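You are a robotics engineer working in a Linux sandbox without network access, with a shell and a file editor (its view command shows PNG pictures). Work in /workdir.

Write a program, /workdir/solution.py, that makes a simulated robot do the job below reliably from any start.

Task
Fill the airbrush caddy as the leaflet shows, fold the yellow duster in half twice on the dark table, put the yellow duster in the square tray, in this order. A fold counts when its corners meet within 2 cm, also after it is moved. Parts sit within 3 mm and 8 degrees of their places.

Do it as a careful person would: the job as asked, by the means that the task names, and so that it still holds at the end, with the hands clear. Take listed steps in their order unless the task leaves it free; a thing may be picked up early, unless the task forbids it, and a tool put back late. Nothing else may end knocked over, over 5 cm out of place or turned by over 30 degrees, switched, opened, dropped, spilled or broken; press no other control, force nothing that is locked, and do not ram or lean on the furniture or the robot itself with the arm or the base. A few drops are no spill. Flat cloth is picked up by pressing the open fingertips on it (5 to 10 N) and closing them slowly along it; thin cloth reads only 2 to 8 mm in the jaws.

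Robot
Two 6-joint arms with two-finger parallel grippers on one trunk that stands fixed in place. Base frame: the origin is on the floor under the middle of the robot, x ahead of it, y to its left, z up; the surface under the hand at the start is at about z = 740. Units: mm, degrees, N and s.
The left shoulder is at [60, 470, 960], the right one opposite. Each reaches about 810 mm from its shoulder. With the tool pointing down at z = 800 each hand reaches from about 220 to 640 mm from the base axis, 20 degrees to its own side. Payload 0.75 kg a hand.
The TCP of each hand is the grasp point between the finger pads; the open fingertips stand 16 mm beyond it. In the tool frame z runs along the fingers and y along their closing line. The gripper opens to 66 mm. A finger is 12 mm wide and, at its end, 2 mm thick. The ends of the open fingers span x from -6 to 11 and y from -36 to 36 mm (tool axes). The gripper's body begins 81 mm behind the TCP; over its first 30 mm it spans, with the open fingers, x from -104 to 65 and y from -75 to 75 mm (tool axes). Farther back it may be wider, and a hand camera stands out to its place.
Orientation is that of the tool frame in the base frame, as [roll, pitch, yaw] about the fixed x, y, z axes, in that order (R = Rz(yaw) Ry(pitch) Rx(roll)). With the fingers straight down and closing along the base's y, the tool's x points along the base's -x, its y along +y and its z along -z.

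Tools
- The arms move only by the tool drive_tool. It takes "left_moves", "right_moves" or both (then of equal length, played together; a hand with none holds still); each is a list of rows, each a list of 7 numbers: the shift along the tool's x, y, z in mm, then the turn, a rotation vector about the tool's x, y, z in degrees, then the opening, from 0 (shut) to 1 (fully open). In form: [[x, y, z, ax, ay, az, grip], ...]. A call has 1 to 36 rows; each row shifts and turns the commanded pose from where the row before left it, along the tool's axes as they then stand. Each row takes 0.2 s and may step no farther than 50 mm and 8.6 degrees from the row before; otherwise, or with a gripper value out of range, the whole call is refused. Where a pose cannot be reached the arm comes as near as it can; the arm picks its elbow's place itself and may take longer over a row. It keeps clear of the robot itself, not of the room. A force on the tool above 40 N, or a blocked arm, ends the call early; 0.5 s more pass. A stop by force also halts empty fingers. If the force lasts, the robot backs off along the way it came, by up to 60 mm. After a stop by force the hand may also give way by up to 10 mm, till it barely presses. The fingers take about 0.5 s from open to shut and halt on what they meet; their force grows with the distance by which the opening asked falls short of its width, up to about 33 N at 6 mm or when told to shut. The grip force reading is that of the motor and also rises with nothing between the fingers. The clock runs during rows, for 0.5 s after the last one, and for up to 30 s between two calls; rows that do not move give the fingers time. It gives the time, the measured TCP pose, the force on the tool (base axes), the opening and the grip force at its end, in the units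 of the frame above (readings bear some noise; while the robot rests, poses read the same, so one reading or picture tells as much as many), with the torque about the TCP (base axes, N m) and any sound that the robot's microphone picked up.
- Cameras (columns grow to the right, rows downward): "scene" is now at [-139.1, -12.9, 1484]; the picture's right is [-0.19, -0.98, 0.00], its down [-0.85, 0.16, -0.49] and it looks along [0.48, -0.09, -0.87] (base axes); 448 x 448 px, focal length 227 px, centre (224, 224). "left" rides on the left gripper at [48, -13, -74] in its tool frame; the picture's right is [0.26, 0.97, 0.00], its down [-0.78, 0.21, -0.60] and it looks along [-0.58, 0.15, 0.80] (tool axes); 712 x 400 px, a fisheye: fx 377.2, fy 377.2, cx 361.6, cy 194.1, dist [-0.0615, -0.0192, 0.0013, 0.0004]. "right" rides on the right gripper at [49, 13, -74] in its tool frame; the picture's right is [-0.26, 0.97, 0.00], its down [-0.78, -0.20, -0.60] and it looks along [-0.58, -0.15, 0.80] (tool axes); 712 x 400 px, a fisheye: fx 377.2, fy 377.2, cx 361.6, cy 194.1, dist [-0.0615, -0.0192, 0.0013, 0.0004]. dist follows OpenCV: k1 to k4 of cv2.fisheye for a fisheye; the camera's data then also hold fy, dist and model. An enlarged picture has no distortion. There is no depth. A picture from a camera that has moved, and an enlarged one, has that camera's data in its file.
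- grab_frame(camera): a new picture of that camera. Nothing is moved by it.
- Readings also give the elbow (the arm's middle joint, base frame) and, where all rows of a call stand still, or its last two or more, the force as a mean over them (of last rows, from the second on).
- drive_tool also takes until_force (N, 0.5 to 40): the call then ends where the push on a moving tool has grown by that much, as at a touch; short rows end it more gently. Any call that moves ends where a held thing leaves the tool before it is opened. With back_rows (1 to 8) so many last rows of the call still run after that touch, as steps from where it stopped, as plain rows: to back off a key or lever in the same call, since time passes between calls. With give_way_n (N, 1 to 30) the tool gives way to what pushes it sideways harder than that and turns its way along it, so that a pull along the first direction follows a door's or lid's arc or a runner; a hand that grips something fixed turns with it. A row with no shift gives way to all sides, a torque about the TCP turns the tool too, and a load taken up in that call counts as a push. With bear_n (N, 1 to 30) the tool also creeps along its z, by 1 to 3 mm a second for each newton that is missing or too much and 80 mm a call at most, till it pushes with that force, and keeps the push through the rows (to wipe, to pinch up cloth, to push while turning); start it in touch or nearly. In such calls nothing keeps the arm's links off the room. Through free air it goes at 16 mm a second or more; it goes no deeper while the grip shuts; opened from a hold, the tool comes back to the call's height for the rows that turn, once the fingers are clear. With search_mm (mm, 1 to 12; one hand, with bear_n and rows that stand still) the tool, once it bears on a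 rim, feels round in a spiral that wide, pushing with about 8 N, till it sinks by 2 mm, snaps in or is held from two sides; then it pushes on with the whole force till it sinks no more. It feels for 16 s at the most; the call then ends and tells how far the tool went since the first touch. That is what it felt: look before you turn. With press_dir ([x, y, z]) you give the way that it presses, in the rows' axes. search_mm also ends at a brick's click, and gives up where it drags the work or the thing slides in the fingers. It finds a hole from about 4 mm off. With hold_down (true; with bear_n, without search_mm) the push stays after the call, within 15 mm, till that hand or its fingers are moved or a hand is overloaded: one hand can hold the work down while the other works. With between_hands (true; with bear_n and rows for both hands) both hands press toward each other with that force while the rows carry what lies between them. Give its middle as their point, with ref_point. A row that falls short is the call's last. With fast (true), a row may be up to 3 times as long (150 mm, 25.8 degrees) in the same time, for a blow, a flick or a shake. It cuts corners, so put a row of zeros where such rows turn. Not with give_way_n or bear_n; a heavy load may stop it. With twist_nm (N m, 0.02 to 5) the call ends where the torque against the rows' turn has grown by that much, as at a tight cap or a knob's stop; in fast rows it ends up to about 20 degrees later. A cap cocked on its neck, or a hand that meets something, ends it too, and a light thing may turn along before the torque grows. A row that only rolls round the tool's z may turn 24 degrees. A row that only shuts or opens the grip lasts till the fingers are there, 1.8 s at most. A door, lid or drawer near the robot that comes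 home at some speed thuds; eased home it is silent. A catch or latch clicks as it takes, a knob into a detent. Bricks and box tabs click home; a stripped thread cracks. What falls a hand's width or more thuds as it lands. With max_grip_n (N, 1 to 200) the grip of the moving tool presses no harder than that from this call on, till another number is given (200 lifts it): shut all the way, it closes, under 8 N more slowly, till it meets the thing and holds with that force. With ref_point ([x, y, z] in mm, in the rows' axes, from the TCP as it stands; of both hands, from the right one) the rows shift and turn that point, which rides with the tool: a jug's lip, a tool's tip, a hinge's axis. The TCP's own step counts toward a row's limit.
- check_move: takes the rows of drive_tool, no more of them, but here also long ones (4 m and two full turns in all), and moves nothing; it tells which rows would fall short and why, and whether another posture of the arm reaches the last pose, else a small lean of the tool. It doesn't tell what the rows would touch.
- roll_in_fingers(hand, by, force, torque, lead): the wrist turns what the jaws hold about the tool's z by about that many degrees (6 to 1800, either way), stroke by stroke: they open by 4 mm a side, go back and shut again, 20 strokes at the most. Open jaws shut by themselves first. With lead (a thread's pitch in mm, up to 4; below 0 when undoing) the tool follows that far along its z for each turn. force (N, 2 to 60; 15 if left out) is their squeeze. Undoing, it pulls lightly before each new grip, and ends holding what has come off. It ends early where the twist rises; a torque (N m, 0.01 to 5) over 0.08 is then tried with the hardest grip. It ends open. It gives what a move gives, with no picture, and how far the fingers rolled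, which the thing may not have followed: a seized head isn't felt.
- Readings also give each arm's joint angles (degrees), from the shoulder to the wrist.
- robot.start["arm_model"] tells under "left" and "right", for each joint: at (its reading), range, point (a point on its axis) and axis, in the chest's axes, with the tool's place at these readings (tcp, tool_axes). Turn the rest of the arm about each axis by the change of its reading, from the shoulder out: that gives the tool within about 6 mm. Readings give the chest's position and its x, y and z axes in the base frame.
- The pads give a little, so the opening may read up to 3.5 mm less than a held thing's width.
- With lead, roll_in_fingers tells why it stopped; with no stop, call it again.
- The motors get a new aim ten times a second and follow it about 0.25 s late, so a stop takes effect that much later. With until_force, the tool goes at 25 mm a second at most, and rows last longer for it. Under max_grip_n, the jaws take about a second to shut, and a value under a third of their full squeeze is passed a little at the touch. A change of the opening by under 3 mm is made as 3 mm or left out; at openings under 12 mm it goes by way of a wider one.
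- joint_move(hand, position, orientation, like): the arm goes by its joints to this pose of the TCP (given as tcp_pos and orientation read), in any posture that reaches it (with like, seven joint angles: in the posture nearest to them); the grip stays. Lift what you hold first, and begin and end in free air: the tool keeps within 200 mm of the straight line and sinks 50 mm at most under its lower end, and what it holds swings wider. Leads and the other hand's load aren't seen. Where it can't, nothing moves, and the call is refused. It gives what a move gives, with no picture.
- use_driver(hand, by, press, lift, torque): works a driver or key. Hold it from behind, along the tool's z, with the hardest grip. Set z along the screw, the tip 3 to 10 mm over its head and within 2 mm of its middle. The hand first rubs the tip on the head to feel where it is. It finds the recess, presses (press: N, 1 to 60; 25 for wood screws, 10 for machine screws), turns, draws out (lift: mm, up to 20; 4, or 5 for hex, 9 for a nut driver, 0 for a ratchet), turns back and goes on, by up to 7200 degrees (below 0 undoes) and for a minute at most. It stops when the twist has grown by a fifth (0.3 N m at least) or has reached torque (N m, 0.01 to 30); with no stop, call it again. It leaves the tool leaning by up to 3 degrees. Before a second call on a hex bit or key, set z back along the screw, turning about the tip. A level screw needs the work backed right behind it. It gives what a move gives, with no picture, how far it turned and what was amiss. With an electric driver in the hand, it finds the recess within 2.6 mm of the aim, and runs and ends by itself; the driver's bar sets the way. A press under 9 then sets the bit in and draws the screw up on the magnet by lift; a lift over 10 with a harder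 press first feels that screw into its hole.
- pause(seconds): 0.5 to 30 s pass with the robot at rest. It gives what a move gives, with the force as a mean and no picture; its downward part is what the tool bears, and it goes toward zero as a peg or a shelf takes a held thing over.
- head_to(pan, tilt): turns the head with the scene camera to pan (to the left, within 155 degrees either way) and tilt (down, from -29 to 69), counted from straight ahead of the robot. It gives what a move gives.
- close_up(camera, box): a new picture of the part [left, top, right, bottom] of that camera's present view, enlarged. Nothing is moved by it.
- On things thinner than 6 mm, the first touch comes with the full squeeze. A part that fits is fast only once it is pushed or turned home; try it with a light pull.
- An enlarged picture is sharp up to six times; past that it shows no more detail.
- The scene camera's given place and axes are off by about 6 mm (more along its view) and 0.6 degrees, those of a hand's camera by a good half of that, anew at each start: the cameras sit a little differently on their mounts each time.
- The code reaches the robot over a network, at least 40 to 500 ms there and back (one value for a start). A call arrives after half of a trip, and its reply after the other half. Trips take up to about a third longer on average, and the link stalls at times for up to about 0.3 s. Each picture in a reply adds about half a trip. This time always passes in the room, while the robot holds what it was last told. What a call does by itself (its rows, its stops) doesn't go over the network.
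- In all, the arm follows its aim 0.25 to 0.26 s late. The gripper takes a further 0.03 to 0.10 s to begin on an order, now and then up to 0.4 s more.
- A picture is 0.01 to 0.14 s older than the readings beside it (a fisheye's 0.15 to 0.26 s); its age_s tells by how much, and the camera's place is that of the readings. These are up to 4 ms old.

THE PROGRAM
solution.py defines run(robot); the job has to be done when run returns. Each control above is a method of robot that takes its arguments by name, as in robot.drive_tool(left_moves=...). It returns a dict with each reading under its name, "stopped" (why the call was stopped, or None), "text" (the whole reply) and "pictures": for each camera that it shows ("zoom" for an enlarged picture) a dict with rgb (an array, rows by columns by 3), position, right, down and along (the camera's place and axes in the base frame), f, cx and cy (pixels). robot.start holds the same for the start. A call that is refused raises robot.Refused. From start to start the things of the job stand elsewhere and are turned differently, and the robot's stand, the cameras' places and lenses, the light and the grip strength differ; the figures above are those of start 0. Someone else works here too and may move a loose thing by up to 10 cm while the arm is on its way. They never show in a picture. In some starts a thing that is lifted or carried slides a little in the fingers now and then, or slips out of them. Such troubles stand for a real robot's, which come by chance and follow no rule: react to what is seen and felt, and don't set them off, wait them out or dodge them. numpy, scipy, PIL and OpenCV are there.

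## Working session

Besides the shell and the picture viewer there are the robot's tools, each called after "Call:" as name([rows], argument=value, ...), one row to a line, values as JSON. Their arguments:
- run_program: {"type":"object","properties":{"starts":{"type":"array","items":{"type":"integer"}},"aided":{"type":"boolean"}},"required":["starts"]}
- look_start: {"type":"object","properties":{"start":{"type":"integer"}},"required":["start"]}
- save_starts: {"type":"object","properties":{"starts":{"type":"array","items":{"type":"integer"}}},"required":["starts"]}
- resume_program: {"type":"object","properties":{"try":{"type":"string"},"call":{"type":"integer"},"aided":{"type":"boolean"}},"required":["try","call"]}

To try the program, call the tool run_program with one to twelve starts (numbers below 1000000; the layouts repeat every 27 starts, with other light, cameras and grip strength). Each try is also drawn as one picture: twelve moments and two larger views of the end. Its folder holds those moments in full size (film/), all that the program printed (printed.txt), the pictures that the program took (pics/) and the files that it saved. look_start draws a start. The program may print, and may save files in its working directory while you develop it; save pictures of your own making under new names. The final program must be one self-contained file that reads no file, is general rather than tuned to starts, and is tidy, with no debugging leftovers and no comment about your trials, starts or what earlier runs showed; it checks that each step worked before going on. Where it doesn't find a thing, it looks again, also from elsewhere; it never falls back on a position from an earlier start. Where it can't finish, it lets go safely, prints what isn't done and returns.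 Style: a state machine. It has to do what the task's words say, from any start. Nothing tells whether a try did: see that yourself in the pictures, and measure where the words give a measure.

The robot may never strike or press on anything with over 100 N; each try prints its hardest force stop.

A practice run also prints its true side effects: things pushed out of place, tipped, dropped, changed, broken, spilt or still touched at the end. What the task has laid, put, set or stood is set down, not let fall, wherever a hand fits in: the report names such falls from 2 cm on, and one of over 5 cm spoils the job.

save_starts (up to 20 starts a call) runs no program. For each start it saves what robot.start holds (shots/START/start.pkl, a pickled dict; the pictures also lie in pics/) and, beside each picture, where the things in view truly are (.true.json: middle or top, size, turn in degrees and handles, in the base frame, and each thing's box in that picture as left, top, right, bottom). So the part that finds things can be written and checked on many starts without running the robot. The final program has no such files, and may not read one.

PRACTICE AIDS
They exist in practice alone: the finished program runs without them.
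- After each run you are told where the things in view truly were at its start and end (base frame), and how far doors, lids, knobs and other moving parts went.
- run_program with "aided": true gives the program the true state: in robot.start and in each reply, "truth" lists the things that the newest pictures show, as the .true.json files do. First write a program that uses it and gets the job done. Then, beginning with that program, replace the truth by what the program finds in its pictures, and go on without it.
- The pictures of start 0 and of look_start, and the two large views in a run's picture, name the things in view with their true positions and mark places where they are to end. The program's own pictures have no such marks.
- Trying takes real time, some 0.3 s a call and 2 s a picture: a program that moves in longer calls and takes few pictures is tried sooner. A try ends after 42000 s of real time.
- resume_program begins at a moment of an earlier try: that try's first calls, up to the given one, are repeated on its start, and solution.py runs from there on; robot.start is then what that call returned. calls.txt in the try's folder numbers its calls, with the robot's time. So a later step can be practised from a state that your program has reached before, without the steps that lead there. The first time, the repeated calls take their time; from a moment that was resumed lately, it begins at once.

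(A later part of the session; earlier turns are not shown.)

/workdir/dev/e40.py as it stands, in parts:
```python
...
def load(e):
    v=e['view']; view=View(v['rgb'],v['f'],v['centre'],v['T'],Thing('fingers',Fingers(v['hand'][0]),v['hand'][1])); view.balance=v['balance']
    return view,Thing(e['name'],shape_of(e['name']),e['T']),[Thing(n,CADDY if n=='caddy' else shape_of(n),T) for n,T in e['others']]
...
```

```bash
cd /workdir/dev; python an20.py 044 "" 2>&1 | tail -26; grep TROUBLE ../runs/044*/notes.txt | cut -c1-200
```

```text
== 0010
    half n(8,6) f(-5,14) | e(2,62) | L (13,4)(2,5)(6,6) ALL 14 | Q (13,5)(2,4)(6,3) ALL 14 | tip(84,75) j3.4 | S (3,9)(3,3)(7,6) ALL 10
== 0042
    half n(4,2) f(-7,2) | e(-0,59) | L (9,3)(-1,4)(0,8) ALL 11 | Q (9,3)(-2,5)(1,-2) ALL 11 | tip(82,73) j3.4 | S (3,9)(1,1)(3,-3) ALL 12
== 0070
    half n(9,8) f(-3,17) | e(2,60) | L (15,2)(4,-5)(13,-2) ALL 15 | Q (15,2)(5,-10)(9,-6) ALL 16 | tip(97,57) j3.4 | S (15,3)(3,-6)(6,1) ALL 15
== 0111
    half n(11,4) f(-1,15) | e(3,62) | L (12,3)(2,3)(8,3) ALL 12 | Q (13,3)(3,0)(8,1) ALL 13 | tip(98,58) j3.1 | S (13,3)(3,0)(7,4) ALL 13
== 0115
    half n(7,3) f(-3,7) | e(2,57) | L (12,2)(3,6)(5,13) ALL 15 | Q (11,1)(2,6)(4,2) ALL 11 | tip(96,66) j3.1 | S (7,6)(1,5)(1,6) ALL 9
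== 0144
    half n(8,8) f(-3,13) | e(2,58) | L (14,4)(3,5)(8,9) ALL 15 | Q (13,4)(4,1)(8,3) ALL 14 | tip(102,53) j3.0 | S (12,3)(3,-1)(6,5) ALL 12
== 0174 stow a pose is out of reach
    half n(7,9) f(-4,16) | e(3,56) | L (10,14)(4,10)(13,12) ALL 18 | Q (9,14)(4,8)(12,9) ALL 17 | Q (4,16)(1,10)(12,14) ALL 19 | Q (4,16)(2,12)(13,15) ALL 20 | tip(81,67) j4.3 | S (5,19)(13,7)(28,6) ALL 29
== 0202
    half n(7,6) f(-2,16) | e(-0,59) | L (12,3)(1,3)(4,5) ALL 12 | Q (12,4)(0,1)(2,1) ALL 13 | tip(68,85) j3.4 | S (2,12)(4,-2)(4,2) ALL 14
== 0233
    half n(9,3) f(-1,14) | e(1,64) | L (11,3)(-1,11)(1,11) ALL 14 | Q (11,3)(-1,11)(1,5) ALL 14 | tip(64,76) j3.6 | S (6,10)(-5,7)(-1,7) ALL 12
== 0262
    half n(8,6) f(-3,13) | e(-1,59) | L (20,-1)(17,-2)(12,14) ALL 20 | Q (20,-1)(20,-5)(13,-1) ALL 21 | tip(117,55) j3.2 | S (16,1)(28,-4)(21,4) ALL 28
== 0290
    half n(6,4) f(-3,13) | e(-4,61) | L (13,1)(8,-7)(6,-4) ALL 13 | Q (13,1)(9,-10)(7,-8) ALL 14 | tip(102,35) j3.0 | S (7,3)(6,-5)(6,-3) ALL 8
== 0318
    half n(5,10) f(-6,13) | e(-3,59) | L (17,2)(7,-2)(8,10) ALL 17 | Q (16,3)(7,-7)(7,3) ALL 16 | tip(102,72) j3.0 | S (8,7)(19,-8)(19,2) ALL 21
../runs/044_start20010/notes.txt:[73 179s] TROUBLE fill the fingers do not get round the small colour cup
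../runs/044_start20042/notes.txt:[48 122s] TROUBLE fill the fingers do not get round the moisture trap
../runs/044_start20042/notes.txt:[159 307s] TROUBLE fill the fingers do not get round the brass hose coupler
../runs/044_start20144/notes.txt:[101 253s] TROUBLE fill the fingers do not get round the large colour cup
../runs/044_start20174/notes.txt:[440 938s] TROUBLE stow a pose is out of reach
../runs/044_start20174/notes.txt:[459 969s] TROUBLE stow a pose is out of reach
../runs/044_start20202/notes.txt:[180 408s] TROUBLE fill the move was stopped: stopped in row 7 (left hand): the held thing left the tool; the commanded pose is now the measured one
../runs/044_start20233/notes.txt:[21 92s] TROUBLE fill no way to take the airbrush
../runs/044_start20233/notes.txt:[36 177s] TROUBLE fill no way to take the airbrush
../runs/044_start20233/notes.txt:[62 327s] TROUBLE fill the airbrush is not where it was expected
../runs/044_start20233/notes.txt:[86 426s] TROUBLE fill the fingers do not get round the airbrush
../runs/044_start20233/notes.txt:[99 486s] TROUBLE fill no way to take the airbrush
../runs/044_start20233/notes.txt:[140 668s] TROUBLE fill no way to take the airbrush
../runs/044_start20290/notes.txt:[128 309s] TROUBLE fill no way to take the nozzle pot
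../runs/044_start20290/notes.txt:[143 372s] TROUBLE fill the nozzle pot is not where it was seen
../runs/044_start20290/notes.txt:[164 426s] TROUBLE fill no way to take the nozzle pot
../runs/044_start20290/notes.txt:[185 481s] TROUBLE fill no way to take the nozzle pot
../runs/044_start20290/notes.txt:[207 538s] TROUBLE fill no way to take the nozzle pot
../runs/044_start20290/notes.txt:[229 597s] TROUBLE fill no way to take the nozzle pot
../runs/044_start20290/notes.txt:[251 656s] TROUBLE fill no way to take the nozzle pot
../runs/044_start20290/notes.txt:[419 1006s] TROUBLE fill no way to take the nozzle pot
../runs/044_start20290/notes.txt:[434 1057s] TROUBLE fill the nozzle pot is not where it was seen
../runs/044_start20290/notes.txt:[448 1098s] TROUBLE fill the nozzle pot is not where it was seen
../runs/044_start20290/notes.txt:[462 1140s] TROUBLE fill the nozzle pot is not where it was seen
../runs/044_start20290/notes.txt:[490 1193s] TROUBLE fill the nozzle pot is not where it was seen
../runs/044_start20290/notes.txt:[504 1234s] TROUBLE fill the nozzle pot is not where it was seen
../runs/044_start20290/notes.txt:[518 1275s] TROUBLE fill the nozzle pot is not where it was seen
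../runs/044_start20290/notes.txt:[532 1318s] TROUBLE fill the nozzle pot is not where it was seen
../runs/044_start20318/notes.txt:[215 454s] TROUBLE fill the fingers do not get round the cleaner bottle
```

```bash
cd /workdir/dev; cat ../src/50_plan.py
```

```text
# ---------------------------------------------------------------- planning

class World:
    """What is known of the table and the things on it."""

    def __init__(self, caddy):
        self.parts, self.duster, self.tray = {}, None, None
        self.disproved = []     # names and places of matches that a closer look did not bear out
        self.set_caddy(caddy)

    def set_caddy(self, caddy):
        self.caddy = Thing('caddy', CADDY, caddy, spread(0.15, 0.08))
        self.board = Thing('board', BOARD, caddy @ BOARD_FROM_CADDY)
        self.table = Thing('table', Block((-2000, -2000, 0), (2000, 2000, TABLE_Z)), np.eye(4))
        self.table_edge, self.board_edge = caddy[0, 3] - 297, caddy[1, 3] - 151
        # The hands stay off the wall behind the caddy, the leaflet stand beside it and the robot's own base.
        self.walls = [Thing('wall', Block((175, -2000, -10), (900, 2000, 900)), caddy),
                      Thing('leaflet', Block((0, -640, -20), (200, -155, 305)), caddy @ pose(turn(Y * 22), (14, 0, -10))),
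                      Thing('robot', Block((-500, -2000, 0), (176, 2000, 890)), np.eye(4))]

    @property
    def floors(self):
        """What things may stand on."""
        return [self.table, self.board, self.caddy] + ([self.tray] if self.tray else [])

    def place(self, name):
        """The pose of a part when it is in the caddy."""
        if name == 'airbrush':
            return self.caddy.T @ Caddy.GROOVE
        return self.caddy.T @ pose(position=(*KIT[name][2], Caddy.FLOOR))

    def error(self, part):
        """Distance and angle of a part from its place."""
        placed = part.at(self.place(part.name))
        return norm(part.middle - placed.middle), apart(part, placed)

    def fits(self, part):
        off, turned = self.error(part)
        return off < 2.7 and turned < 6

    def reachable(self, points):
        """Whether points are over the open table tops."""
        x, y, _ = np.moveaxis(carry(inverse(self.caddy.T), points), -1, 0)
        return (x > -300) & (x < np.where(y > -165, 170, 25))

    def others(self, name=None):
        return [part for part in self.parts.values() if part.name != name]

    def clearance(self, poses, cloud, skip=None, off_walls=0):
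        """Least distance of a cloud in the tool frame from everything, for each pose.
        The fingertips may come three times as near to what things stand on."""
        points = (cloud @ np.swapaxes(poses[:, :3, :3], 1, 2) + poses[:, None, :3, 3]).reshape(-1, 3)
        gap = np.full(len(points), 40.0)
        low = np.flatnonzero(points[:, 2] < TABLE_Z + 130)
        for thing in self.floors:
            gap[low] = np.minimum(gap[low], thing.distance(points[low]))
        gap *= np.tile(np.where(abs(cloud[:, 2] - Fingers.TIP + 4) < 7, 3, 1), len(poses))
        for thing in self.others(skip):
            near = low[((points[low] - thing.middle) ** 2).sum(1) < (thing.shape.reach + 30) ** 2]
            gap[near] = np.minimum(gap[near], thing.distance(points[near]))
        for thing in self.walls:
            gap[thing.distance(points) < off_walls] = -1
        return gap.reshape(len(poses), -1).min(1)

    def has_room(self, part):
        """Whether a part would lie flat at its pose, with room round it."""
        points = carry(part.T, part.shape.surface(8)[0])
        on_board = self.board.distance(points * (1, 1, 0) + Z * (BOARD_Z - 5)) < 0
        return on_board.all() == on_board.any() and all(other.distance(points).min() > 14 for other in self.others(part.name) + [self.caddy])

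    def free_spots(self, skip):
        """Roomy places on the board, or failing that on the duster, to put a part down for a new grip."""
        grid = np.stack(np.meshgrid(np.arange(-140, 0, 20), np.arange(-120, 121, 20), 0), -1).reshape(-1, 3)
        spots = [(point, 0) for point in carry(self.board.T, grid)]
        if self.duster is not None:
            middle = self.duster.middle
            spots += [(middle + (x, y, 0), 3) for x in range(-90, 91, 30) for y in range(-90, 91, 30)]
        points = np.array([point for point, _ in spots])
        room = np.min([thing.distance(points + 15 * Z) for thing in self.others(skip) + [self.caddy]], 0)
        chosen = []
        for index in np.argsort([extra * 30 - min(gap, 70) for gap, (_, extra) in zip(room, spots)]):
            if room[index] > 32 and all(norm(points[index] - other) > 75 for other, _ in chosen):
                chosen.append(spots[index])
        return chosen


PLAY = 8.0      # how much wider than a part the fingers open
PAD = np.array([3.5, 0, Fingers.TIP - 3.7])     # the point of the pads that a part's axis runs through
HAND_CAMERA = np.array([48.0, 0, -74])
OVER_GROOVE = 3.7       # the fingertips are on the caddy before the airbrush is at the bottom of its groove


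def hand_cloud(arm, opening):
    return np.vstack([Fingers(opening).points(), hand_points(arm.side)])


def load_cloud(arm, opening=0):
    """Points on a hand and on what it holds."""
    cloud = hand_cloud(arm, max(arm.opening, opening))
    return cloud if arm.held is None else np.vstack([cloud, carry(arm.held.T, arm.held.shape.surface(9)[0])])


class Holds:
    """The ways to hold a part, or only a given one: tool poses in its frame, widths and costs."""

    def __init__(self, shape, only=None):
        self.spins = np.array([pose(turn(Z * spin)) for spin in range(0, 1 if shape is AIRBRUSH else 360, 10)])
        if only:
            self.T, self.width, self.cost = only[0][None], np.array([only[1]]), np.zeros(1)
            return
        if shape is AIRBRUSH:
            leans, rolls = range(40, 141, 10), range(0, 360, 10)
            grips = [(BARREL_AXIS, 6.3, height, extra) for height, extra in ((-11, 0), (2, 0.3), (-28, 1.5), (36, 2))]
            grips.append((shifted(VALVE_AXIS, -Z * 1.6), 5.5, 20, 2.5))      # to roll it over from its other side
            options = [(grip, roll, side * lean) for grip in grips[:4] for roll in rolls for lean in leans for side in (1, -1)]
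            options += [(grips[4], roll, lean) for roll in (-90, 90) for lean in range(-180, 180, 4)]
        else:
            shoulder = shape.z[shape.r > shape.radius - 0.3].max()
            grips = [(np.eye(4), shape.radius, shoulder - below, extra) for below, extra in ((8, 0), (4, 0.5), (14, 0.3))]
            if shape.height > shoulder + 15:
                grips.append((np.eye(4), 8.2, shoulder + 10, 3))
            leans = (0, 8, 16, 24, 32, 38, 43, 47, 51, 55, 60, 67, 78, 90)
            options = [(grip, 0, lean) for grip in grips for lean in sorted({*leans, *np.negative(leans)})]
        T = np.array([axis @ pose(pointing(roll, lean), Z * height) @ pose(position=-PAD)
                      for (axis, _, height, _), roll, lean in options])
        width, cost = np.array([(2 * grip[1], grip[3]) for grip, _, _ in options]).T
        clouds = {w: np.vstack([Fingers(w + PLAY).points(), hand_points(1), hand_points(-1)]) for w in set(width)}
        free = np.array([shape.distance(carry(tool, clouds[w])).min() > 2 for tool, w in zip(T, width)])
        if shape is not AIRBRUSH and shape.height < 35:
            # Seen from straight above, a short part does not show how it leans.
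            sight = unit(T[:, :3, :3] @ HAND_CAMERA + T[:, :3, 3] - shape.middle)
            cost = cost + 2.5 * np.clip((sight[:, 2] - np.cos(20 * RAD)) / 0.04, 0, 1)
        self.T, self.width, self.cost = T[free], width[free], cost[free]


def posture_cost(arm, poses):
    """How awkward tool poses are for the arm; infinite where it can't take them."""
    q = arm.calibration.joints(poses)
    margin = arm.margin(q)
    cost = (np.maximum(1 - margin / (20, 6, 10, 40, 14, 14), 0) ** 2).sum(-1) * 3
    cost += (q[..., 3] / 110) ** 2 + (q[..., 5] / 170) ** 2 + (np.maximum(48 - q[..., 2], 0) / 16) ** 2
    return np.where(margin.min(-1) > 0, cost, np.inf)


def best_tools(world, arm, part, holds, wanted, needs_view):
    """For each wanted hold of a part at its pose: the least cost and the tool pose that has it."""
    poses = part.T @ holds.spins[:, None] @ holds.T[None]
    lean = np.arccos(np.clip(-poses[..., 2, 2], -1, 1)) / RAD
    camera_dip = -np.arcsin(np.clip(poses[..., 2, 0], -1, 1)) / RAD
    askew = np.arcsin(np.clip(abs(poses[..., 2, 1]), 0, 1)) / RAD
    cost = (lean / 40) ** 2 + (askew / 8) ** 2 + needs_view * np.minimum(np.maximum(camera_dip - 12, 0) / 8, 3) ** 2
    cost[(lean > 72) | (askew > 40) | ~wanted] = np.inf
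    open_ = np.isfinite(cost)
    cost[open_] += posture_cost(arm, poses[open_]) + 0.3 * posture_cost(arm, shifted(poses[open_], Z * 85))
    for width in set(holds.width):
        open_ = np.isfinite(cost) & (holds.width == width)
        if open_.any():
            gap = world.clearance(poses[open_], hand_cloud(arm, width + PLAY), part.name, 10)
            cost[open_] += np.where(gap > 2.5, np.maximum(10 - gap, 0) ** 2 / 8, np.inf)
    best, columns = cost.argmin(0), np.arange(len(holds.T))
    return cost[best, columns], poses[best, columns]


class Move:
    """One arm takes a part with one hold from where it is to a goal."""

    def __init__(self, cost, arm, part, width, pick, goal, place, final):
        self.cost, self.arm, self.part, self.width = cost, arm, part, width
        self.pick, self.goal, self.place, self.final = pick, goal, place, final


class Planner:
    """Chooses the next move for a part: into its place, or to a spot from where that is easier."""
    DETOUR = 7.0

    def __init__(self, world, arms):
        self.world, self.arms, self.holds = world, arms, {}
        self.random = np.random.default_rng(0)

    def rests(self, part, spot, as_it_lies=False):
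        """Poses in which a part may rest at a spot, each with the poses to let go at and their costs."""
        if as_it_lies:
            attitudes = [turn(Z * heading) @ part.T[:3, :3] for heading in range(0, 360, 30)]
            rests = [pose(rotation, spot - rotation @ part.shape.middle) for rotation in attitudes]
            sunk = spot[2] - carry(rests[0], part.shape.surface(3)[0])[:, 2].min()
            rests = [shifted(T, Z * sunk) for T in rests]
            return [(T, [(T, 0)]) for T in rests if self.world.has_room(part.at(T))]
        if part.shape is AIRBRUSH:
            flat = [pose(turn(Z * heading), spot + Z * BARREL.radius) for heading in range(30, 390, 30)]
            return [(T, [(self.rolled(T, roll), roll / 25) for roll in (0, 25, 50, 68)]) for T in flat if self.world.has_room(part.at(T))]
        return [(pose(position=spot), [(pose(position=spot), 0)])]

    @staticmethod
    def rolled(T, roll):
        """The airbrush with its valve raised; let go so, it rolls back by itself."""
        trigger = 16 * np.sin(roll * RAD) + 4 * np.cos(roll * RAD)
        return shifted(T, Z * max(trigger - BARREL.radius, 0)) @ pose(turn(X * roll))

    def goal(self, part):
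        return shifted(self.world.place(part.name), Z * OVER_GROOVE * (part.shape is AIRBRUSH))

    def next_move(self, part, failures):
        world, goal = self.world, self.goal(part)
        if part.name not in self.holds:
            self.holds[part.name] = Holds(part.shape)
        holds = self.holds[part.name]
        every = np.ones(len(holds.T), bool)
        hold_cost = holds.cost + self.random.uniform(0, 1.5 * failures, len(holds.T))
        picks = {arm: best_tools(world, arm, part, holds, every, True) for arm in self.arms}
        places = {arm: best_tools(world, arm, part.at(goal), holds, every, True) for arm in self.arms}

        def cheapest(arm, target, placing, extra, final):
            total = picks[arm][0] + placing[0] + hold_cost + extra + (arm is not self.arms[0])
            k = total.argmin()
            return Move(total[k], arm, part, holds.width[k], picks[arm][1][k], target, placing[1][k], final)

        def onward(arm, rest):
            """What the move after this one costs: into the caddy, or a roll of the airbrush onto its other side."""
            placing = places[arm][0]
            if part.shape is AIRBRUSH and rest[2, 2] < 0:
                over = self.rolled(pose(turn(Z * bearing(rest[:3, 0])), rest[:3, 3]), 68)
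                placing = best_tools(world, arm, part.at(over), holds, every, False)[0] + self.DETOUR
            return (best_tools(world, arm, part.at(rest), holds, np.isfinite(placing), True)[0] + placing + holds.cost).min()

        best = min((cheapest(arm, goal, places[arm], 0, True) for arm in self.arms), key=lambda move: move.cost)
        floor = self.DETOUR + min(cost.min() for cost, _ in picks.values()) + min(cost.min() for cost, _ in places.values())
        lying = part.T[2, 2] < (-0.9 if part.shape is AIRBRUSH else 0.3)
        for as_it_lies, (spot, spot_cost) in itertools.product((False, True)[:1 + lying], world.free_spots(part.name)):
            for rest, releases in self.rests(part, spot, as_it_lies):
                if floor + spot_cost + 1.5 + 12 * as_it_lies > best.cost:
                    continue
                ahead = self.DETOUR + spot_cost + min(onward(arm, rest) for arm in self.arms)
                for arm, (release, extra) in itertools.product(self.arms, releases):
                    placing = best_tools(world, arm, part.at(release), holds, picks[arm][0] + ahead + extra < best.cost, False)
                    best = min(best, cheapest(arm, release, placing, ahead + extra, False), key=lambda move: move.cost)
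        if not np.isfinite(best.cost):
            raise Trouble(f'no way to take the {part.name}')
        return best

    def rid(self, arm, may_place):
        """A move that puts what the arm already holds into its place, or else down at a free spot."""
        held, tool = arm.held, arm.T
        hold = Holds(held.shape, (inverse(held.T), arm.opening + 1))
        options = [(self.goal(held), 0, True)] * may_place
        for as_it_lies, (spot, spot_cost) in itertools.product((False, True), self.world.free_spots(held.name)):
            options += [(release, self.DETOUR + spot_cost + extra + 15 * as_it_lies, False)
                        for _, releases in self.rests(held.at(tool @ held.T), spot, as_it_lies) for release, extra in releases]
        best = Move(np.inf, *[None] * 7)
        for goal, extra, final in options:
            if extra < best.cost:
                (cost,), (place,) = best_tools(self.world, arm, held.at(goal), hold, np.ones(1, bool), final)
                best = min(best, Move(cost + extra, arm, held, hold.width[0], None, goal, place, final), key=lambda move: move.cost)
        if not np.isfinite(best.cost):
            raise Trouble(f'no place to put the {held.name} down')
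        return best


def raised(T, height):
    return shifted(T, Z * np.maximum(height - T[..., 2, 3], 0)[..., None])


def travel_route(world, arm, goal, opening, margin=12):
    """Up, across and down to a pose, as low as there is room for the hand and its load."""
    start, calibration, cloud = arm.T, arm.calibration, load_cloud(arm, opening)
    heights = np.arange(min(start[2, 3], goal[2, 3]), 1150, 15)
    for height, pull in sorted(itertools.product(heights, (0, 60, 130)), key=lambda way: way[0] + 0.7 * way[1]):
        a, b = raised(start, height), raised(goal, height)
        qa, qb = calibration.joints(a), calibration.joints(b)
        if min(arm.margin(qa).min(), arm.margin(qb).min()) < -1.4:
            continue
        count = max(row_count(a, b, 0.9), int(abs(qb - qa).max() / 5.5) + 2, pull // 10)

        def across(share):
            poses = raised(calibration.tool(qa + (qb - qa) * share[:, None]), height)
            homeward = unit((arm.chain.shoulder - poses[:, :3, 3]) * (1, 1, 0))
            return shifted(poses, homeward * pull * np.sin(np.pi * share)[:, None])

        fine = across(np.linspace(0, 1, 3 * count))
        if arm.margin(calibration.joints(fine)).min() > -1.4 and world.clearance(fine, cloud).min() > margin:
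            up = straight(start, a, 0.45) if a[2, 3] > start[2, 3] + 0.5 else fine[:0]
            down = straight(b, goal) if b[2, 3] > goal[2, 3] + 0.5 else fine[:0]
            return arm.route(np.concatenate([up, across(eased(count)), down])), len(up)
    raise Trouble('no free way for the hand')


def travel(world, arm, goal, opening=None, margin=12):
    """Go to a pose over everything; the fingers take their new opening on the way across."""
    now = arm.grip * arm.WIDEST
    opening = now if opening is None else opening
    route, rising = travel_route(world, arm, goal, opening, margin)
    if not arm.aim_known:
        if rising:
            arm.follow(route[:rising], free=False)
        arm.jump(route[rising - 1] if rising else arm.q)
        route, rising = route[rising:], 0
    arm.follow(route, np.where(np.arange(len(route)) < rising, now, opening))


def clear_above(world, arm, T, cloud, skip=None, least=25):
    """The lowest pose straight above T where a cloud has room."""
    poses = shifted(np.tile(T, (14, 1, 1)), np.outer(least + 8 * np.arange(14), Z))
    return poses[np.argmax(np.r_[world.clearance(poses, cloud, skip)[:-1] > 14, True])]


def viewpoint(world, arm, target, distance, heading, lean=0, room=50):
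    """A tool pose from which the hand camera sees a target, as near to the wished one as the arm allows."""
    options = np.array(list(itertools.product(range(-180, 180, 15), range(-50, 51, 10), (1, 1.25, 1.6, 2.1))))
    poses = np.tile(np.eye(4), (len(options), 1, 1))
    poses[:, :3, :3] = hinge(Z, options[:, 0]) @ hinge(-Y, options[:, 1]) @ pointing(0)
    sight = unit((-0.36, 0.12 * arm.side, 0.93)) * distance * options[:, 2:] + arm.calibration.mount[:3, 3]
    poses[:, :3, 3] = target - (poses[:, :3, :3] @ sight[..., None])[..., 0]
    cost = (posture_cost(arm, poses) + (wrap(options[:, 0] - heading) / 30) ** 2 + ((options[:, 1] - lean) / 20) ** 2
            + 6 * (options[:, 2] - 1))
    cost[poses[:, 2, 3] < TABLE_Z + 95 + room] = np.inf
    order = np.argsort(cost)[:min(300, np.isfinite(cost).sum())]
    if len(order):
        order = order[world.clearance(poses[order], hand_cloud(arm, arm.WIDEST)) > min(room, 35)]
    if not len(order):
        raise Trouble('no pose to look from')
    return poses[order[0]]
```

```bash
cd /workdir/dev; grep -n "PLAN\|TROUBLE\|examined\|RESULT" ../runs/044_start20290/notes.txt | cut -c1-190 | head -60; echo; grep -n "PLAN\|TROUBLE\|examined\|RESULT" ../runs/044_start20233/notes.txt | cut -c1-190 | head -50
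```

```text
27:[26 79s]   examined airbrush 1.01 0.82 [392.76 270.91 758.01  -0.07  -0.05   1.  ] [392.51 271.06 758.72   0.02   0.07  -1.  ]
39:[28 110s]   examined airbrush 1.07 0.93 [396.95 274.12 758.27  -0.17  -0.05   0.98] [396.92 273.35 756.63  -0.06   0.01  -1.  ]
40:[28 110s] PLAN airbrush left True 5.01 12.6 [ 0.17  0.05 -0.98] [577.86 282.49 769.  ] [ 35.87  22.89 121.95 -18.01  28.08 -44.61] [ 20.73  48.1   68.28  -1.76  62.2  -73.13]
57:[46 150s] RESULT airbrush [0.87 3.99] True
59:[46 150s] PLAN moisture trap left True 0.05 21.0 [ 0.01  0.02 -1.  ] [618.78 297.42 759.  ] [  3.11  25.84 111.8   -3.49  40.41   0.74] [17.52 54.62 51.31 -1.67 72.29  3.67]
81:[64 187s] RESULT moisture trap [0.87 0.24] True
83:[64 187s] PLAN small colour cup left True 0.94 17.0 [-0.01  0.03 -1.  ] [618.84 337.42 759.  ] [50.2  47.79 71.39 -2.46 60.63 -3.28] [ 13.94  52.52  57.82  -1.62  68.   -50.04]
108:[88 234s] RESULT small colour cup [0.75 0.18] True
110:[88 234s] PLAN large colour cup left True 0.5 26.0 [ 0.   -0.01 -1.  ] [618.91 380.42 759.  ] [24.76 36.35 90.96 -1.22 50.97  0.74] [ 9.22 50.69 60.77 -1.65 66.92 -4.64]
135:[108 271s] RESULT large colour cup [0.75 0.22] True
137:[108 271s] PLAN needle oil bottle left True 0.67 16.9 [ 0.13 -0.06 -0.99] [618.59 180.42 759.  ] [32.29 35.87 91.23 -3.19 43.58 -0.55] [28.96 60.52 40.75 -4.2  69.73 15.71]
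160:[128 309s] RESULT needle oil bottle [1.09 0.49] True
162:[128 309s] TROUBLE fill no way to take the nozzle pot
164:[129 316s] RESULT nozzle pot [132.02   0.91] True
190:[139 348s]   examined nozzle pot 0.54 0.53 [657.13 325.71 781.94   0.62  -0.77  -0.14] [655.79 324.64 781.74   0.96   0.23   0.12]
213:[141 358s]   examined nozzle pot 0.51 0.47 [661.61 327.33 780.58   0.13   0.99   0.01] [657.13 325.71 781.94   0.62  -0.77  -0.14]
236:[143 372s]   examined nozzle pot 0.48 0.45 [661.61 327.33 780.58   0.13   0.99   0.01] [661.17 321.45 781.04  -0.55  -0.83   0.05]
237:[143 372s] TROUBLE fill the nozzle pot is not where it was seen
239:[143 372s] RESULT nozzle pot [104.87  89.92] False
266:[160 406s]   examined nozzle pot 0.6 0.42 [638.97  92.52 750.25   0.19   0.98   0.07] [641.97  97.85 754.01   0.    -0.     1.  ]
289:[162 415s]   examined nozzle pot 0.58 0.55 [638.19  85.49 750.53  -0.96   0.28   0.1 ] [638.62  86.63 750.06  -0.73   0.68   0.05]
310:[164 426s]   examined nozzle pot 0.75 0.56 [638.32  95.9  754.11   0.02   0.01   1.  ] [636.64 102.25 750.14  -0.34  -0.94   0.06]
311:[164 426s] TROUBLE fill no way to take the nozzle pot
313:[164 426s] RESULT nozzle pot [127.47   1.02] True
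339:[181 465s]   examined nozzle pot 0.4 0.4 [641.85  97.91 754.01   0.    -0.     1.  ] [645.01  95.68 750.4   -0.84   0.54  -0.09]
362:[183 471s]   examined nozzle pot 0.6 0.57 [638.08  85.48 750.39  -0.97   0.22   0.09] [639.45  99.89 750.51  -0.98  -0.15  -0.1 ]
383:[185 481s]   examined nozzle pot 0.75 0.69 [638.87  95.96 754.09   0.01   0.01   1.  ] [638.99  88.72 751.96  -0.92   0.31   0.24]
384:[185 481s] TROUBLE fill no way to take the nozzle pot
386:[186 490s] RESULT nozzle pot [127.51   0.91] True
413:[203 521s]   examined nozzle pot 0.57 0.42 [639.45  92.42 750.05   0.16   0.99   0.05] [641.91  98.21 754.01   0.    -0.     1.  ]
436:[205 528s]   examined nozzle pot 0.54 0.53 [638.29  85.71 750.84  -0.94   0.3    0.13] [638.56  86.85 750.01  -0.73   0.68   0.05]
457:[207 538s]   examined nozzle pot 0.75 0.66 [638.21  95.54 754.09   0.01   0.01   1.  ] [637.    87.11 751.69  -0.69   0.69   0.22]
458:[207 538s] TROUBLE fill no way to take the nozzle pot
460:[208 547s] RESULT nozzle pot [127.81   0.83] True
486:[225 580s]   examined nozzle pot 0.75 0.4 [639.45  99.32 755.42   0.26  -0.12   0.96] [645.14  96.02 749.75  -0.84   0.54  -0.02]
509:[227 586s]   examined nozzle pot 0.59 0.58 [638.47  85.03 750.25  -0.96   0.28   0.07] [639.45  99.32 755.42   0.26  -0.12   0.96]
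530:[229 597s]   examined nozzle pot 0.75 0.68 [638.56  95.93 754.09   0.01   0.     1.  ] [639.29  88.96 751.65  -0.92   0.33   0.22]
531:[229 597s] TROUBLE fill no way to take the nozzle pot
533:[230 605s] RESULT nozzle pot [127.48   0.86] True
561:[247 637s]   examined nozzle pot 0.67 0.62 [639.43  96.47 755.35   0.19   0.18   0.96] [638.9   90.88 749.9    0.13   0.99  -0.04]
584:[249 645s]   examined nozzle pot 0.55 0.54 [638.96  99.48 750.24  -0.99  -0.1   -0.07] [639.43  96.47 755.35   0.19   0.18   0.96]
605:[251 656s]   examined nozzle pot 0.83 0.63 [638.44  95.52 754.25   0.04   0.02   1.  ] [644.49  94.88 755.7   -0.21   0.29   0.93]
606:[251 656s] TROUBLE fill no way to take the nozzle pot
608:[252 665s] RESULT brass hose coupler [182.27   0.96] True
613:[260 672s] PLAN brass hose coupler left True 0.16 14.0 [ 0.14 -0.08 -0.99] [618.72 258.42 759.  ] [ 35.57  28.98 106.06  -3.18  34.1    2.94] [ 20.    52.09  58.47   2.98  61.01 -35.79]
638:[281 727s] RESULT brass hose coupler [0.82 0.09] True
640:[281 727s] PLAN cleaner bottle left True 0.1 30.0 [ 0.12 -0.06 -0.99] [664.71 376.35 759.  ] [ 26.66  22.53 113.26  -1.43  34.52  -7.26] [ 8.85 53.27 52.62 -1.41 64.26 -5.11]
666:[305 773s] RESULT cleaner bottle [0.93 0.92] True
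668:[305 773s] PLAN green paint bottle left True 1.53 24.0 [-0.39  0.01 -0.92] [664.4  184.35 759.  ] [16.03 37.03 91.01  3.86 72.4   9.61] [ 21.02  57.88  48.28  16.46  54.04 128.91]
694:[330 822s] RESULT green paint bottle [0.91 0.55] True
696:[330 822s] PLAN blue paint bottle left True 2.33 24.0 [ 0.16 -0.38 -0.91] [664.47 231.35 759.  ] [ 37.6   59.14  49.65  14.48  49.67 135.97] [ 15.25  58.71  46.63  21.03  60.96 113.25]
720:[352 866s] RESULT blue paint bottle [0.77 0.26] True
722:[352 866s] PLAN yellow paint bottle left True 1.1 24.0 [-0.27 -0.03 -0.96] [664.55 278.35 759.  ] [  1.86  19.5  125.63   1.25  49.06   6.24] [ 13.72  56.11  49.66  11.64  62.1  125.11]
743:[370 908s] RESULT yellow paint bottle [0.92 0.55] True
745:[370 908s] PLAN red paint bottle left True 0.33 24.0 [ 0.12 -0.09 -0.99] [664.63 325.35 759.  ] [45.87 54.59 55.04 -2.72 60.54  2.54] [14.21 57.76 44.88 -3.21 68.2  10.78]
769:[391 955s] RESULT red paint bottle [0.88 0.49] True
810:[415 986s]   examined nozzle pot 0.42 0.4 [641.58  98.69 754.04   0.    -0.01   1.  ] [645.05  96.48 750.32  -0.85   0.52  -0.08]
833:[417 994s]   examined nozzle pot 0.59 0.56 [636.77  87.6  750.28  -0.97   0.25   0.07] [638.33  86.65 750.5   -0.98  -0.15   0.1 ]
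854:[419 1006s]   examined nozzle pot 0.75 0.59 [638.57  95.2  754.1    0.01   0.01   1.  ] [634.44 100.49 751.22  -0.27  -0.95   0.17]
855:[419 1006s] TROUBLE fill no way to take the nozzle pot

25:[19 72s]   examined airbrush 0.83 0 [401.58 185.8  756.32   0.1   -0.03  -0.99]
36:[21 92s]   examined airbrush 0.87 0.61 [403.19 187.   757.59  -0.08   0.03  -1.  ] [403.42 186.2  757.19  -0.15   0.08   0.99]
37:[21 92s] TROUBLE fill no way to take the airbrush
39:[22 108s] RESULT airbrush [220.57 175.15] True
56:[32 150s]   examined airbrush 0.86 0.85 [400.51 186.33 758.85  -0.12   0.01  -0.99] [401.75 186.34 756.44   0.03  -0.02   1.  ]
68:[34 163s]   examined airbrush 0.89 0.85 [403.23 187.22 757.49  -0.08   0.02  -1.  ] [401.75 186.34 756.44   0.03  -0.02   1.  ]
80:[36 177s]   examined airbrush 0.88 0.85 [403.23 187.22 757.49  -0.08   0.02  -1.  ] [400.72 185.04 756.8   -0.12   0.06   0.99]
81:[36 177s] TROUBLE fill no way to take the airbrush
83:[36 177s] RESULT airbrush [220.53 175.42] True
99:[46 242s]   examined airbrush 0.84 0 [401.55 185.91 755.98   0.07  -0.    -1.  ]
110:[48 260s]   examined airbrush 0.87 0.62 [403.07 186.73 757.34  -0.07   0.02  -1.  ] [404.27 190.15 761.77  -0.44   0.2    0.88]
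111:[48 260s] PLAN airbrush right False 62.6 12.6 [ 0.36  0.52 -0.77] [ 441.11 -216.47  748.32] [ 64.17  66.93  42.28 -10.96  32.27   7.  ] [  37.67   28.33  131.07 -155.54   19.71  157.26]
123:[62 327s] TROUBLE fill the airbrush is not where it was expected
125:[63 330s] RESULT airbrush [220.7  175.85] True
141:[73 375s]   examined airbrush 0.81 0 [399.44 186.13 759.87  -0.16   0.03  -0.99]
152:[75 388s]   examined airbrush 0.86 0.63 [402.98 186.96 757.46  -0.08   0.02  -1.  ] [402.92 186.98 757.82  -0.21   0.11   0.97]
153:[75 388s] PLAN airbrush right False 64.35 12.6 [ 0.36  0.52 -0.77] [ 441.1  -216.48  748.44] [ 65.14  67.35  41.69 -12.98  34.62   7.32] [  38.58   28.24  131.17 -158.96   21.42  158.79]
159:[86 426s] TROUBLE fill the fingers do not get round the airbrush
161:[87 430s] RESULT airbrush [221.64 175.57] True
177:[97 473s]   examined airbrush 0.83 0 [399.51 186.23 759.83  -0.17   0.07  -0.98]
188:[99 486s]   examined airbrush 0.88 0.62 [403.28 186.95 757.27  -0.07   0.02  -1.  ] [403.31 186.88 757.08  -0.07   0.05   1.  ]
189:[99 486s] TROUBLE fill no way to take the airbrush
191:[100 500s] RESULT airbrush [220.49 175.79] True
207:[110 540s]   examined airbrush 0.85 0.82 [401.4  185.98 756.4    0.    -0.02   1.  ] [401.31 185.98 756.38   0.07  -0.01  -1.  ]
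219:[112 553s]   examined airbrush 0.86 0.82 [403.1  186.51 757.26  -0.07   0.02  -1.  ] [401.4  185.98 756.4    0.    -0.02   1.  ]
231:[114 568s]   examined airbrush 0.87 0.81 [403.1  186.51 757.26  -0.07   0.02  -1.  ] [401.4  185.98 756.4    0.    -0.02   1.  ]
232:[114 568s] PLAN airbrush right False 67.22 12.6 [ 0.37  0.52 -0.77] [ 441.23 -216.35  748.24] [ 65.27  66.71  43.08 -13.96  33.87   8.04] [  38.69   28.22  131.33 -158.09   21.72  157.81
245:[134 631s] RESULT airbrush [444.08 176.12] False
257:[136 637s]   examined airbrush 1.01 0.97 [ 441.71 -215.31  747.78    0.01    0.06    1.  ] [ 440.14 -216.22  747.86   -0.05    0.11   -0.99]
269:[138 649s]   examined airbrush 1.05 0.97 [ 444.58 -216.95  749.78   -0.02    0.16    0.99] [ 441.28 -217.73  747.73   -0.05    0.1    -0.99]
282:[140 668s]   examined airbrush 1.05 1.01 [ 444.58 -216.95  749.78   -0.02    0.16    0.99] [ 440.75 -214.26  748.4     0.06   -0.21    0.98]
283:[140 668s] TROUBLE fill no way to take the airbrush
285:[141 680s] RESULT airbrush [443.21  56.85] True
302:[151 723s]   examined airbrush 1.04 0.93 [ 442.03 -215.21  746.49   -0.01    0.04    1.  ] [ 440.8  -216.18  746.02    0.03   -0.06   -1.  ]
314:[153 735s]   examined airbrush 1.08 0.92 [ 441.69 -216.82  747.17   -0.04    0.01    1.  ] [ 440.8  -216.18  746.02    0.03   -0.06   -1.  ]
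315:[153 735s] PLAN airbrush right False 20.43 12.6 [ 0.04 -0.01 -1.  ] [429.47 -49.63 747.3 ] [35.31 38.54 92.85 -4.98 49.39  6.2 ] [ 50.32  57.17  55.17  -2.87  69.89 -69.9 ]
328:[169 782s] RESULT moisture trap [126.48   0.39] True
330:[169 782s] PLAN moisture trap left True 1.9 21.0 [ 0.07  0.41 -0.91] [664.6  202.98 759.  ] [ 37.16  59.41  47.56 -18.41  85.26 -57.17] [  27.77   59.31   45.87  -14.58   56.77 -133.64]
353:[190 827s] RESULT moisture trap [0.87 0.2 ] True
355:[190 827s] PLAN small colour cup left True 5.17 17.0 [ 0.25 -0.09 -0.96] [664.8  242.98 759.  ] [52.24 59.84 48.18 -7.   59.31 37.8 ] [19.51 60.23 43.7   3.01 60.04  0.6 ]
378:[210 871s] RESULT small colour cup [0.34 0.49] True
380:[210 871s] PLAN large colour cup left True 1.39 26.0 [ 0.22 -0.18 -0.96] [665.02 285.98 759.  ] [34.85 49.98 65.54  4.53 47.81 -4.58] [15.38 55.35 52.98  4.54 55.51 -4.15]
403:[232 910s] RESULT large colour cup [0.91 0.23] True
405:[232 910s] PLAN needle oil bottle left True 2.91 16.9 [-0.59  0.11 -0.8 ] [664.    85.98 759.  ] [17.71 47.53 78.05  7.97 91.49  8.03] [ 27.62  62.76  45.07  24.42  38.18 146.08]
431:[255 958s] RESULT needle oil bottle [1.01 0.35] True
433:[255 958s] PLAN nozzle pot left True 6.79 19.0 [ 0.38 -0.63 -0.68] [664.21 125.98 759.  ] [ 32.34  62.81  54.17  48.76  25.87 118.01] [  31.47   54.01   68.58  -37.18   14.14 -131.88]
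458:[278 1009s] RESULT nozzle pot [0.98 1.41] True
478:[281 1019s]   examined brass hose coupler 0.95 0.7 [496.24 -34.55 755.06   0.01  -0.02   1.  ] [500.51 -37.12 755.7   -0.29   0.15   0.95]
479:[281 1019s] PLAN brass hose coupler left True 5.3 14.0 [ 0.72 -0.08 -0.69] [664.4  163.98 759.  ] [ 59.49  61.49  57.01 -52.24  45.39 -92.46] [ 33.54  54.38  68.25 -56.04  28.92 -98.94]
501:[302 1065s] RESULT brass hose coupler [1.19 1.03] True
```

```bash
cd /workdir/dev; ls ../shots | head -80 | tr '\n' ' '; echo; ls ../runs | awk -F'start' '{ if ($2%27==13 || $2%27==10) print $0, $2%27}' | tr '\n' ';'; echo; python - <<EOF
import json,glob,os
for d in sorted(glob.glob('../shots/*'),key=lambda s:int(os.path.basename(s))):
    n=int(os.path.basename(d))
    L={}
    for f in glob.glob(d+'/**/*.true.json',recursive=True):
        t=json.load(open(f))
        for x in (t if isinstance(t,list) else t.get('things',[])):
            L[x['name']]=x
    if n<3: print(list(L)); print(L.get('caddy leaflet'))
    lf=L.get('caddy leaflet'); b=L.get('airbrush project board'); du=L.get('yellow duster')
    if lf and du: print(n,n%27,[round(lf['middle'][i]-du['middle'][i]-(130,314,0)[i]) for i in range(3)],lf.get('size'),lf.get('turn'))
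EOF
```

```text
0 1 10 11 12 13 14 15 16 17 18 19 2 20 21 22 23 24 25 26 3 4 5 6 7 8 9 
006_start13 13;023_start1198 10;023_start1228 13;026_start1522 10;027_start1684 10;027_start1687 13;029_start2494 10;030_start2818 10;031_start4357 10;036_start4762 10;041_start6220 10;042_start6628 13;044_start20233 10;044_start20290 13;
['airbrush', 'red paint bottle', 'yellow paint bottle', 'blue paint bottle', 'green paint bottle', 'cleaner bottle', 'large colour cup', 'small colour cup', 'moisture trap', 'brass hose coupler', 'nozzle pot', 'needle oil bottle', 'yellow duster', 'dark table', 'square tray', 'airbrush project board']
None
['airbrush', 'red paint bottle', 'yellow paint bottle', 'blue paint bottle', 'green paint bottle', 'cleaner bottle', 'large colour cup', 'small colour cup', 'moisture trap', 'brass hose coupler', 'nozzle pot', 'needle oil bottle', 'yellow duster', 'dark table', 'square tray', 'airbrush project board']
None
['airbrush', 'red paint bottle', 'yellow paint bottle', 'blue paint bottle', 'green paint bottle', 'cleaner bottle', 'large colour cup', 'small colour cup', 'moisture trap', 'brass hose coupler', 'nozzle pot', 'needle oil bottle', 'yellow duster', 'dark table', 'square tray', 'airbrush project board']
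None
```

View /workdir/runs/044_start20290/film.png

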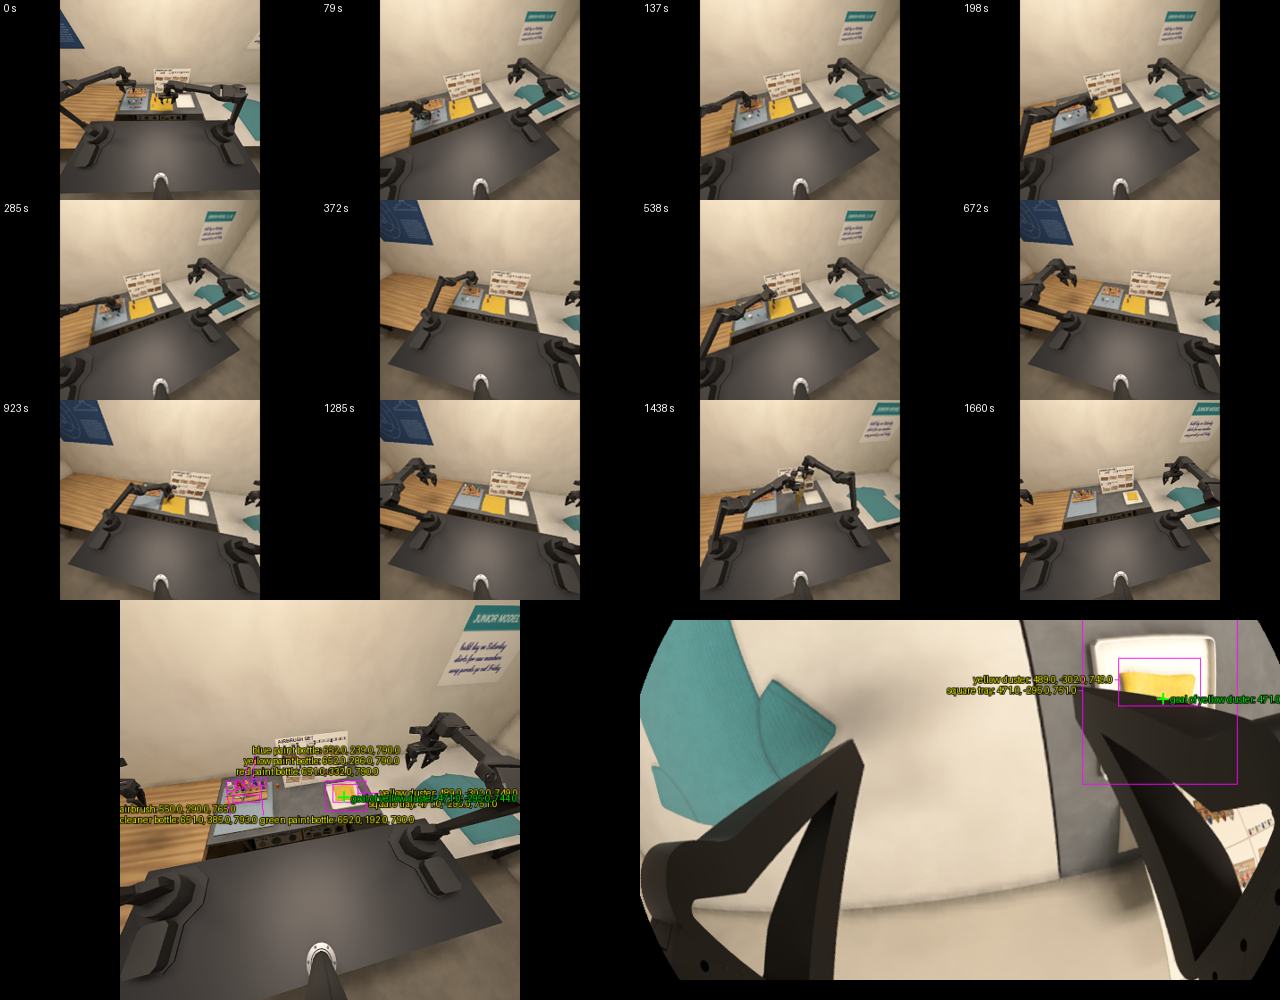

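```bash
cd /workdir/dev; grep -h "PLAN nozzle\|TROUBLE" ../runs/027_start1687/notes.txt ../runs/023_start1228/notes.txt ../runs/042_start6628/notes.txt | cut -c1-200; python - <<EOF
import json,glob,os,pickle
import numpy as np
for n in range(27):
    d=f'../shots/{n}'
    L={}
    for f in glob.glob(d+'/**/*.true.json',recursive=True):
        t=json.load(open(f))
        for x in (t if isinstance(t,list) else t.get('things',[])):
            L[x['name']]=x
    du=L.get('yellow duster')
    c=np.array(du['middle'])+(130,314,0) if du else None
    if c is None: print(n,'no duster'); continue
    out=[]
    for k,x in L.items():
        if 'middle' in x and k not in('yellow duster','square tray','airbrush project board'):
            r=np.array(x['middle'])-c
            if r[0]>-45 or r[0]<-270 or r[1]>215 or r[1]<-380: out.append((k[:9],r.round().astype(int).tolist()))
    print(n,out)
EOF
ls ../runs/044_start20290
```

```text
[85 200s] TROUBLE s1 the hands do not reach the duster
[141 256s] TROUBLE fill the nozzle pot is not where it was seen
[155 286s] TROUBLE fill the nozzle pot is not where it was seen
[169 315s] TROUBLE fill the nozzle pot is not where it was seen
[183 344s] TROUBLE fill the nozzle pot is not where it was seen
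calls.pkl
calls.txt
et.pkl
film
film.png
flat_554.pkl
half_613.pkl
jobs
notes.txt
ov
pics
printed.txt
quarter_653.pkl
solution.py
stowed_676.pklTraceback (most recent call last):
  File "<stdin>", line 11, in <module>
KeyError: 'middle'
```

```bash
cd /workdir/dev; cat > lay.py <<EOF
import json,glob,os,pickle
import numpy as np
def things(n):
    L={}
    for f in glob.glob(f'../shots/{n}/**/*.true.json',recursive=True):
        t=json.load(open(f))
        for x in (t if isinstance(t,list) else t.get('things',[])):
            L[x['name']]=x
    return L
if __name__=='__main__':
  print(things(0)['yellow duster'], things(0)['nozzle pot'])
EOF
python lay.py; grep -c . ../runs/027_start1687/notes.txt; grep "TROUBLE\|PLAN" ../runs/027_start1687/notes.txt | cut -c1-150 | head; python - <<EOF
import pickle
e=pickle.load(open('../runs/044_start20290/et.pkl','rb')); print(type(e), (list(e)[:5] if hasattr(e,'__iter__') else e))
EOF
```

```text
{'name': 'yellow duster', 'centre': [422.0, -174.0, 741.0], 'corners': [[296.0, -43.0, 741.0], [292.0, -303.0, 741.0], [555.0, -310.0, 741.0], [559.0, -50.0, 741.0]], 'top_z': 742.0, 'own_corners': [[555.0, -310.0, 741.0], [559.0, -50.0, 741.0], [296.0, -43.0, 741.0], [292.0, -303.0, 741.0]], 'lies_open': 1.0, 'box': [1, -128, 261, 137]} {'name': 'nozzle pot', 'centre': [499.0, -94.0, 755.0], 'size': [19.0, 19.0, 28.0], 'yaw': 35.0, 'tilt': 0, 'foot_top_z': [741.0, 769.0]}
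75
[85 200s] TROUBLE s1 the hands do not reach the duster
<class 'dict'> ['tag', 'c', 'top', 'tips', 'T']
```

```bash
cd /workdir/dev; python - <<EOF
from lay import *
for n in range(27):
    L=things(n)
    du=L.get('yellow duster')
    if du is None: print(n,'no duster'); continue
    c=np.array(du['centre'])+(130,314,0)
    out=[]
    for k,x in L.items():
        if 'centre' in x and k not in('yellow duster','square tray','airbrush project board','dark table'):
            r=np.array(x['centre'])-c
            if r[0]>-45 or r[0]<-275 or r[1]>215 or r[1]<-380: out.append((k[:9],r.round().astype(int).tolist(),x.get('tilt')) if 'leaf' not in k else (k,r.round().tolist(),x.get('size'),x.get('yaw')))
    print(n,c[:2].tolist(),len(L),out)
EOF
```

```text
0 [552.0, 140.0] 16 [('moisture ', [-19, -143, 31], 0), ('brass hos', [-289, 146, 14], 0)]
1 [602.0, 190.0] 16 [('red paint', [-286, 5, 30], 0), ('yellow pa', [-286, 56, 30], 0), ('nozzle po', [-32, -147, 23], 0)]
2 [602.0, 240.0] 16 [('red paint', [-283, -59, 30], 0), ('cleaner b', [-43, 212, 14], 90), ('needle oi', [-283, 116, 20], 0)]
3 [602.0, 141.0] 16 [('needle oi', [-284, -65, 20], 0)]
4 [552.0, 240.0] 16 [('green pai', [-287, 8, 30], 0), ('small col', [-286, -163, 12], 0)]
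5 [652.0, 290.0] 16 [('nozzle po', [-286, 142, 13], 0), ('needle oi', [-298, 8, 20], 0)]
6 [552.0, 291.0] 16 [('yellow pa', [-31, 165, 30], 0), ('green pai', [-7, -214, 32], 0)]
7 [602.0, 241.0] 16 [('red paint', [-289, -44, 30], 0), ('large col', [-17, -287, 16], 1), ('brass hos', [-294, 119, 14], 0)]
8 [652.0, 340.0] 15 [('airbrush', [-277, -54, 8], 25), ('blue pain', [-285, 92, 30], 0), ('large col', [-43, 167, 18], 25)]
9 [602.0, 291.0] 15 [('blue pain', [-24, -243, 31], 2), ('airbrush ', [0, -1, 19], 0)]
10 [652.0, 190.0] 16 [('nozzle po', [-42, -166, 13], 0)]
11 [652.0, 291.0] 15 [('small col', [-293, 90, 7], 90), ('nozzle po', [-288, 23, 13], 0)]
12 [552.0, 290.0] 16 [('brass hos', [-291, -67, 14], 0), ('needle oi', [-25, 163, 20], 0)]
13 [602.0, 290.0] 16 [('nozzle po', [27, -185, 13], 0)]
14 [552.0, 291.0] 16 [('green pai', [-285, 108, 30], 0), ('small col', [-42, -269, 13], 0), ('nozzle po', [-287, 6, 9], 90)]
15 [602.0, 140.0] 16 [('large col', [-285, -115, 12], 90)]
16 [606.0, 171.0] 16 [('green pai', [-282, -198, 30], 0), ('needle oi', [-293, 125, 20], 0)]
17 [652.0, 341.0] 16 [('red paint', [-289, -31, 30], 0), ('green pai', [-1, -220, 31], 1), ('small col', [-25, 179, 7], 90), ('brass hos', [-276, -174, 6], 90), ('needle oi', [-291, 22, 20], 0)]
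18 [552.0, 341.0] 16 [('yellow pa', [-279, 105, 30], 0), ('nozzle po', [-28, -204, 15], 1)]
19 [652.0, 191.0] 16 []
20 [552.0, 291.0] 16 [('green pai', [-285, -24, 30], 0), ('brass hos', [-286, 118, 14], 0), ('nozzle po', [-37, -181, 9], 89)]
21 [552.0, 190.0] 16 []
22 [552.0, 190.0] 16 [('large col', [-38, -224, 15], 1), ('nozzle po', [-284, 138, 8], 90)]
23 [552.0, 190.0] 16 [('yellow pa', [-282, 105, 30], 0), ('brass hos', [-282, 148, 14], 0), ('needle oi', [-288, -75, 20], 0)]
24 [552.0, 190.0] 16 [('nozzle po', [-36, -220, 14], 2), ('needle oi', [-284, -18, 20], 0), ('airbrush ', [0, 0, 19], 0)]
25 [602.0, 241.0] 16 [('airbrush', [-300, 86, 5], 180), ('cleaner b', [-285, -59, 33], 0)]
26 [664.0, 217.0] 15 [('yellow pa', [-43, 171, 40], 0), ('small col', [-304, 54, 12], 0)]
```

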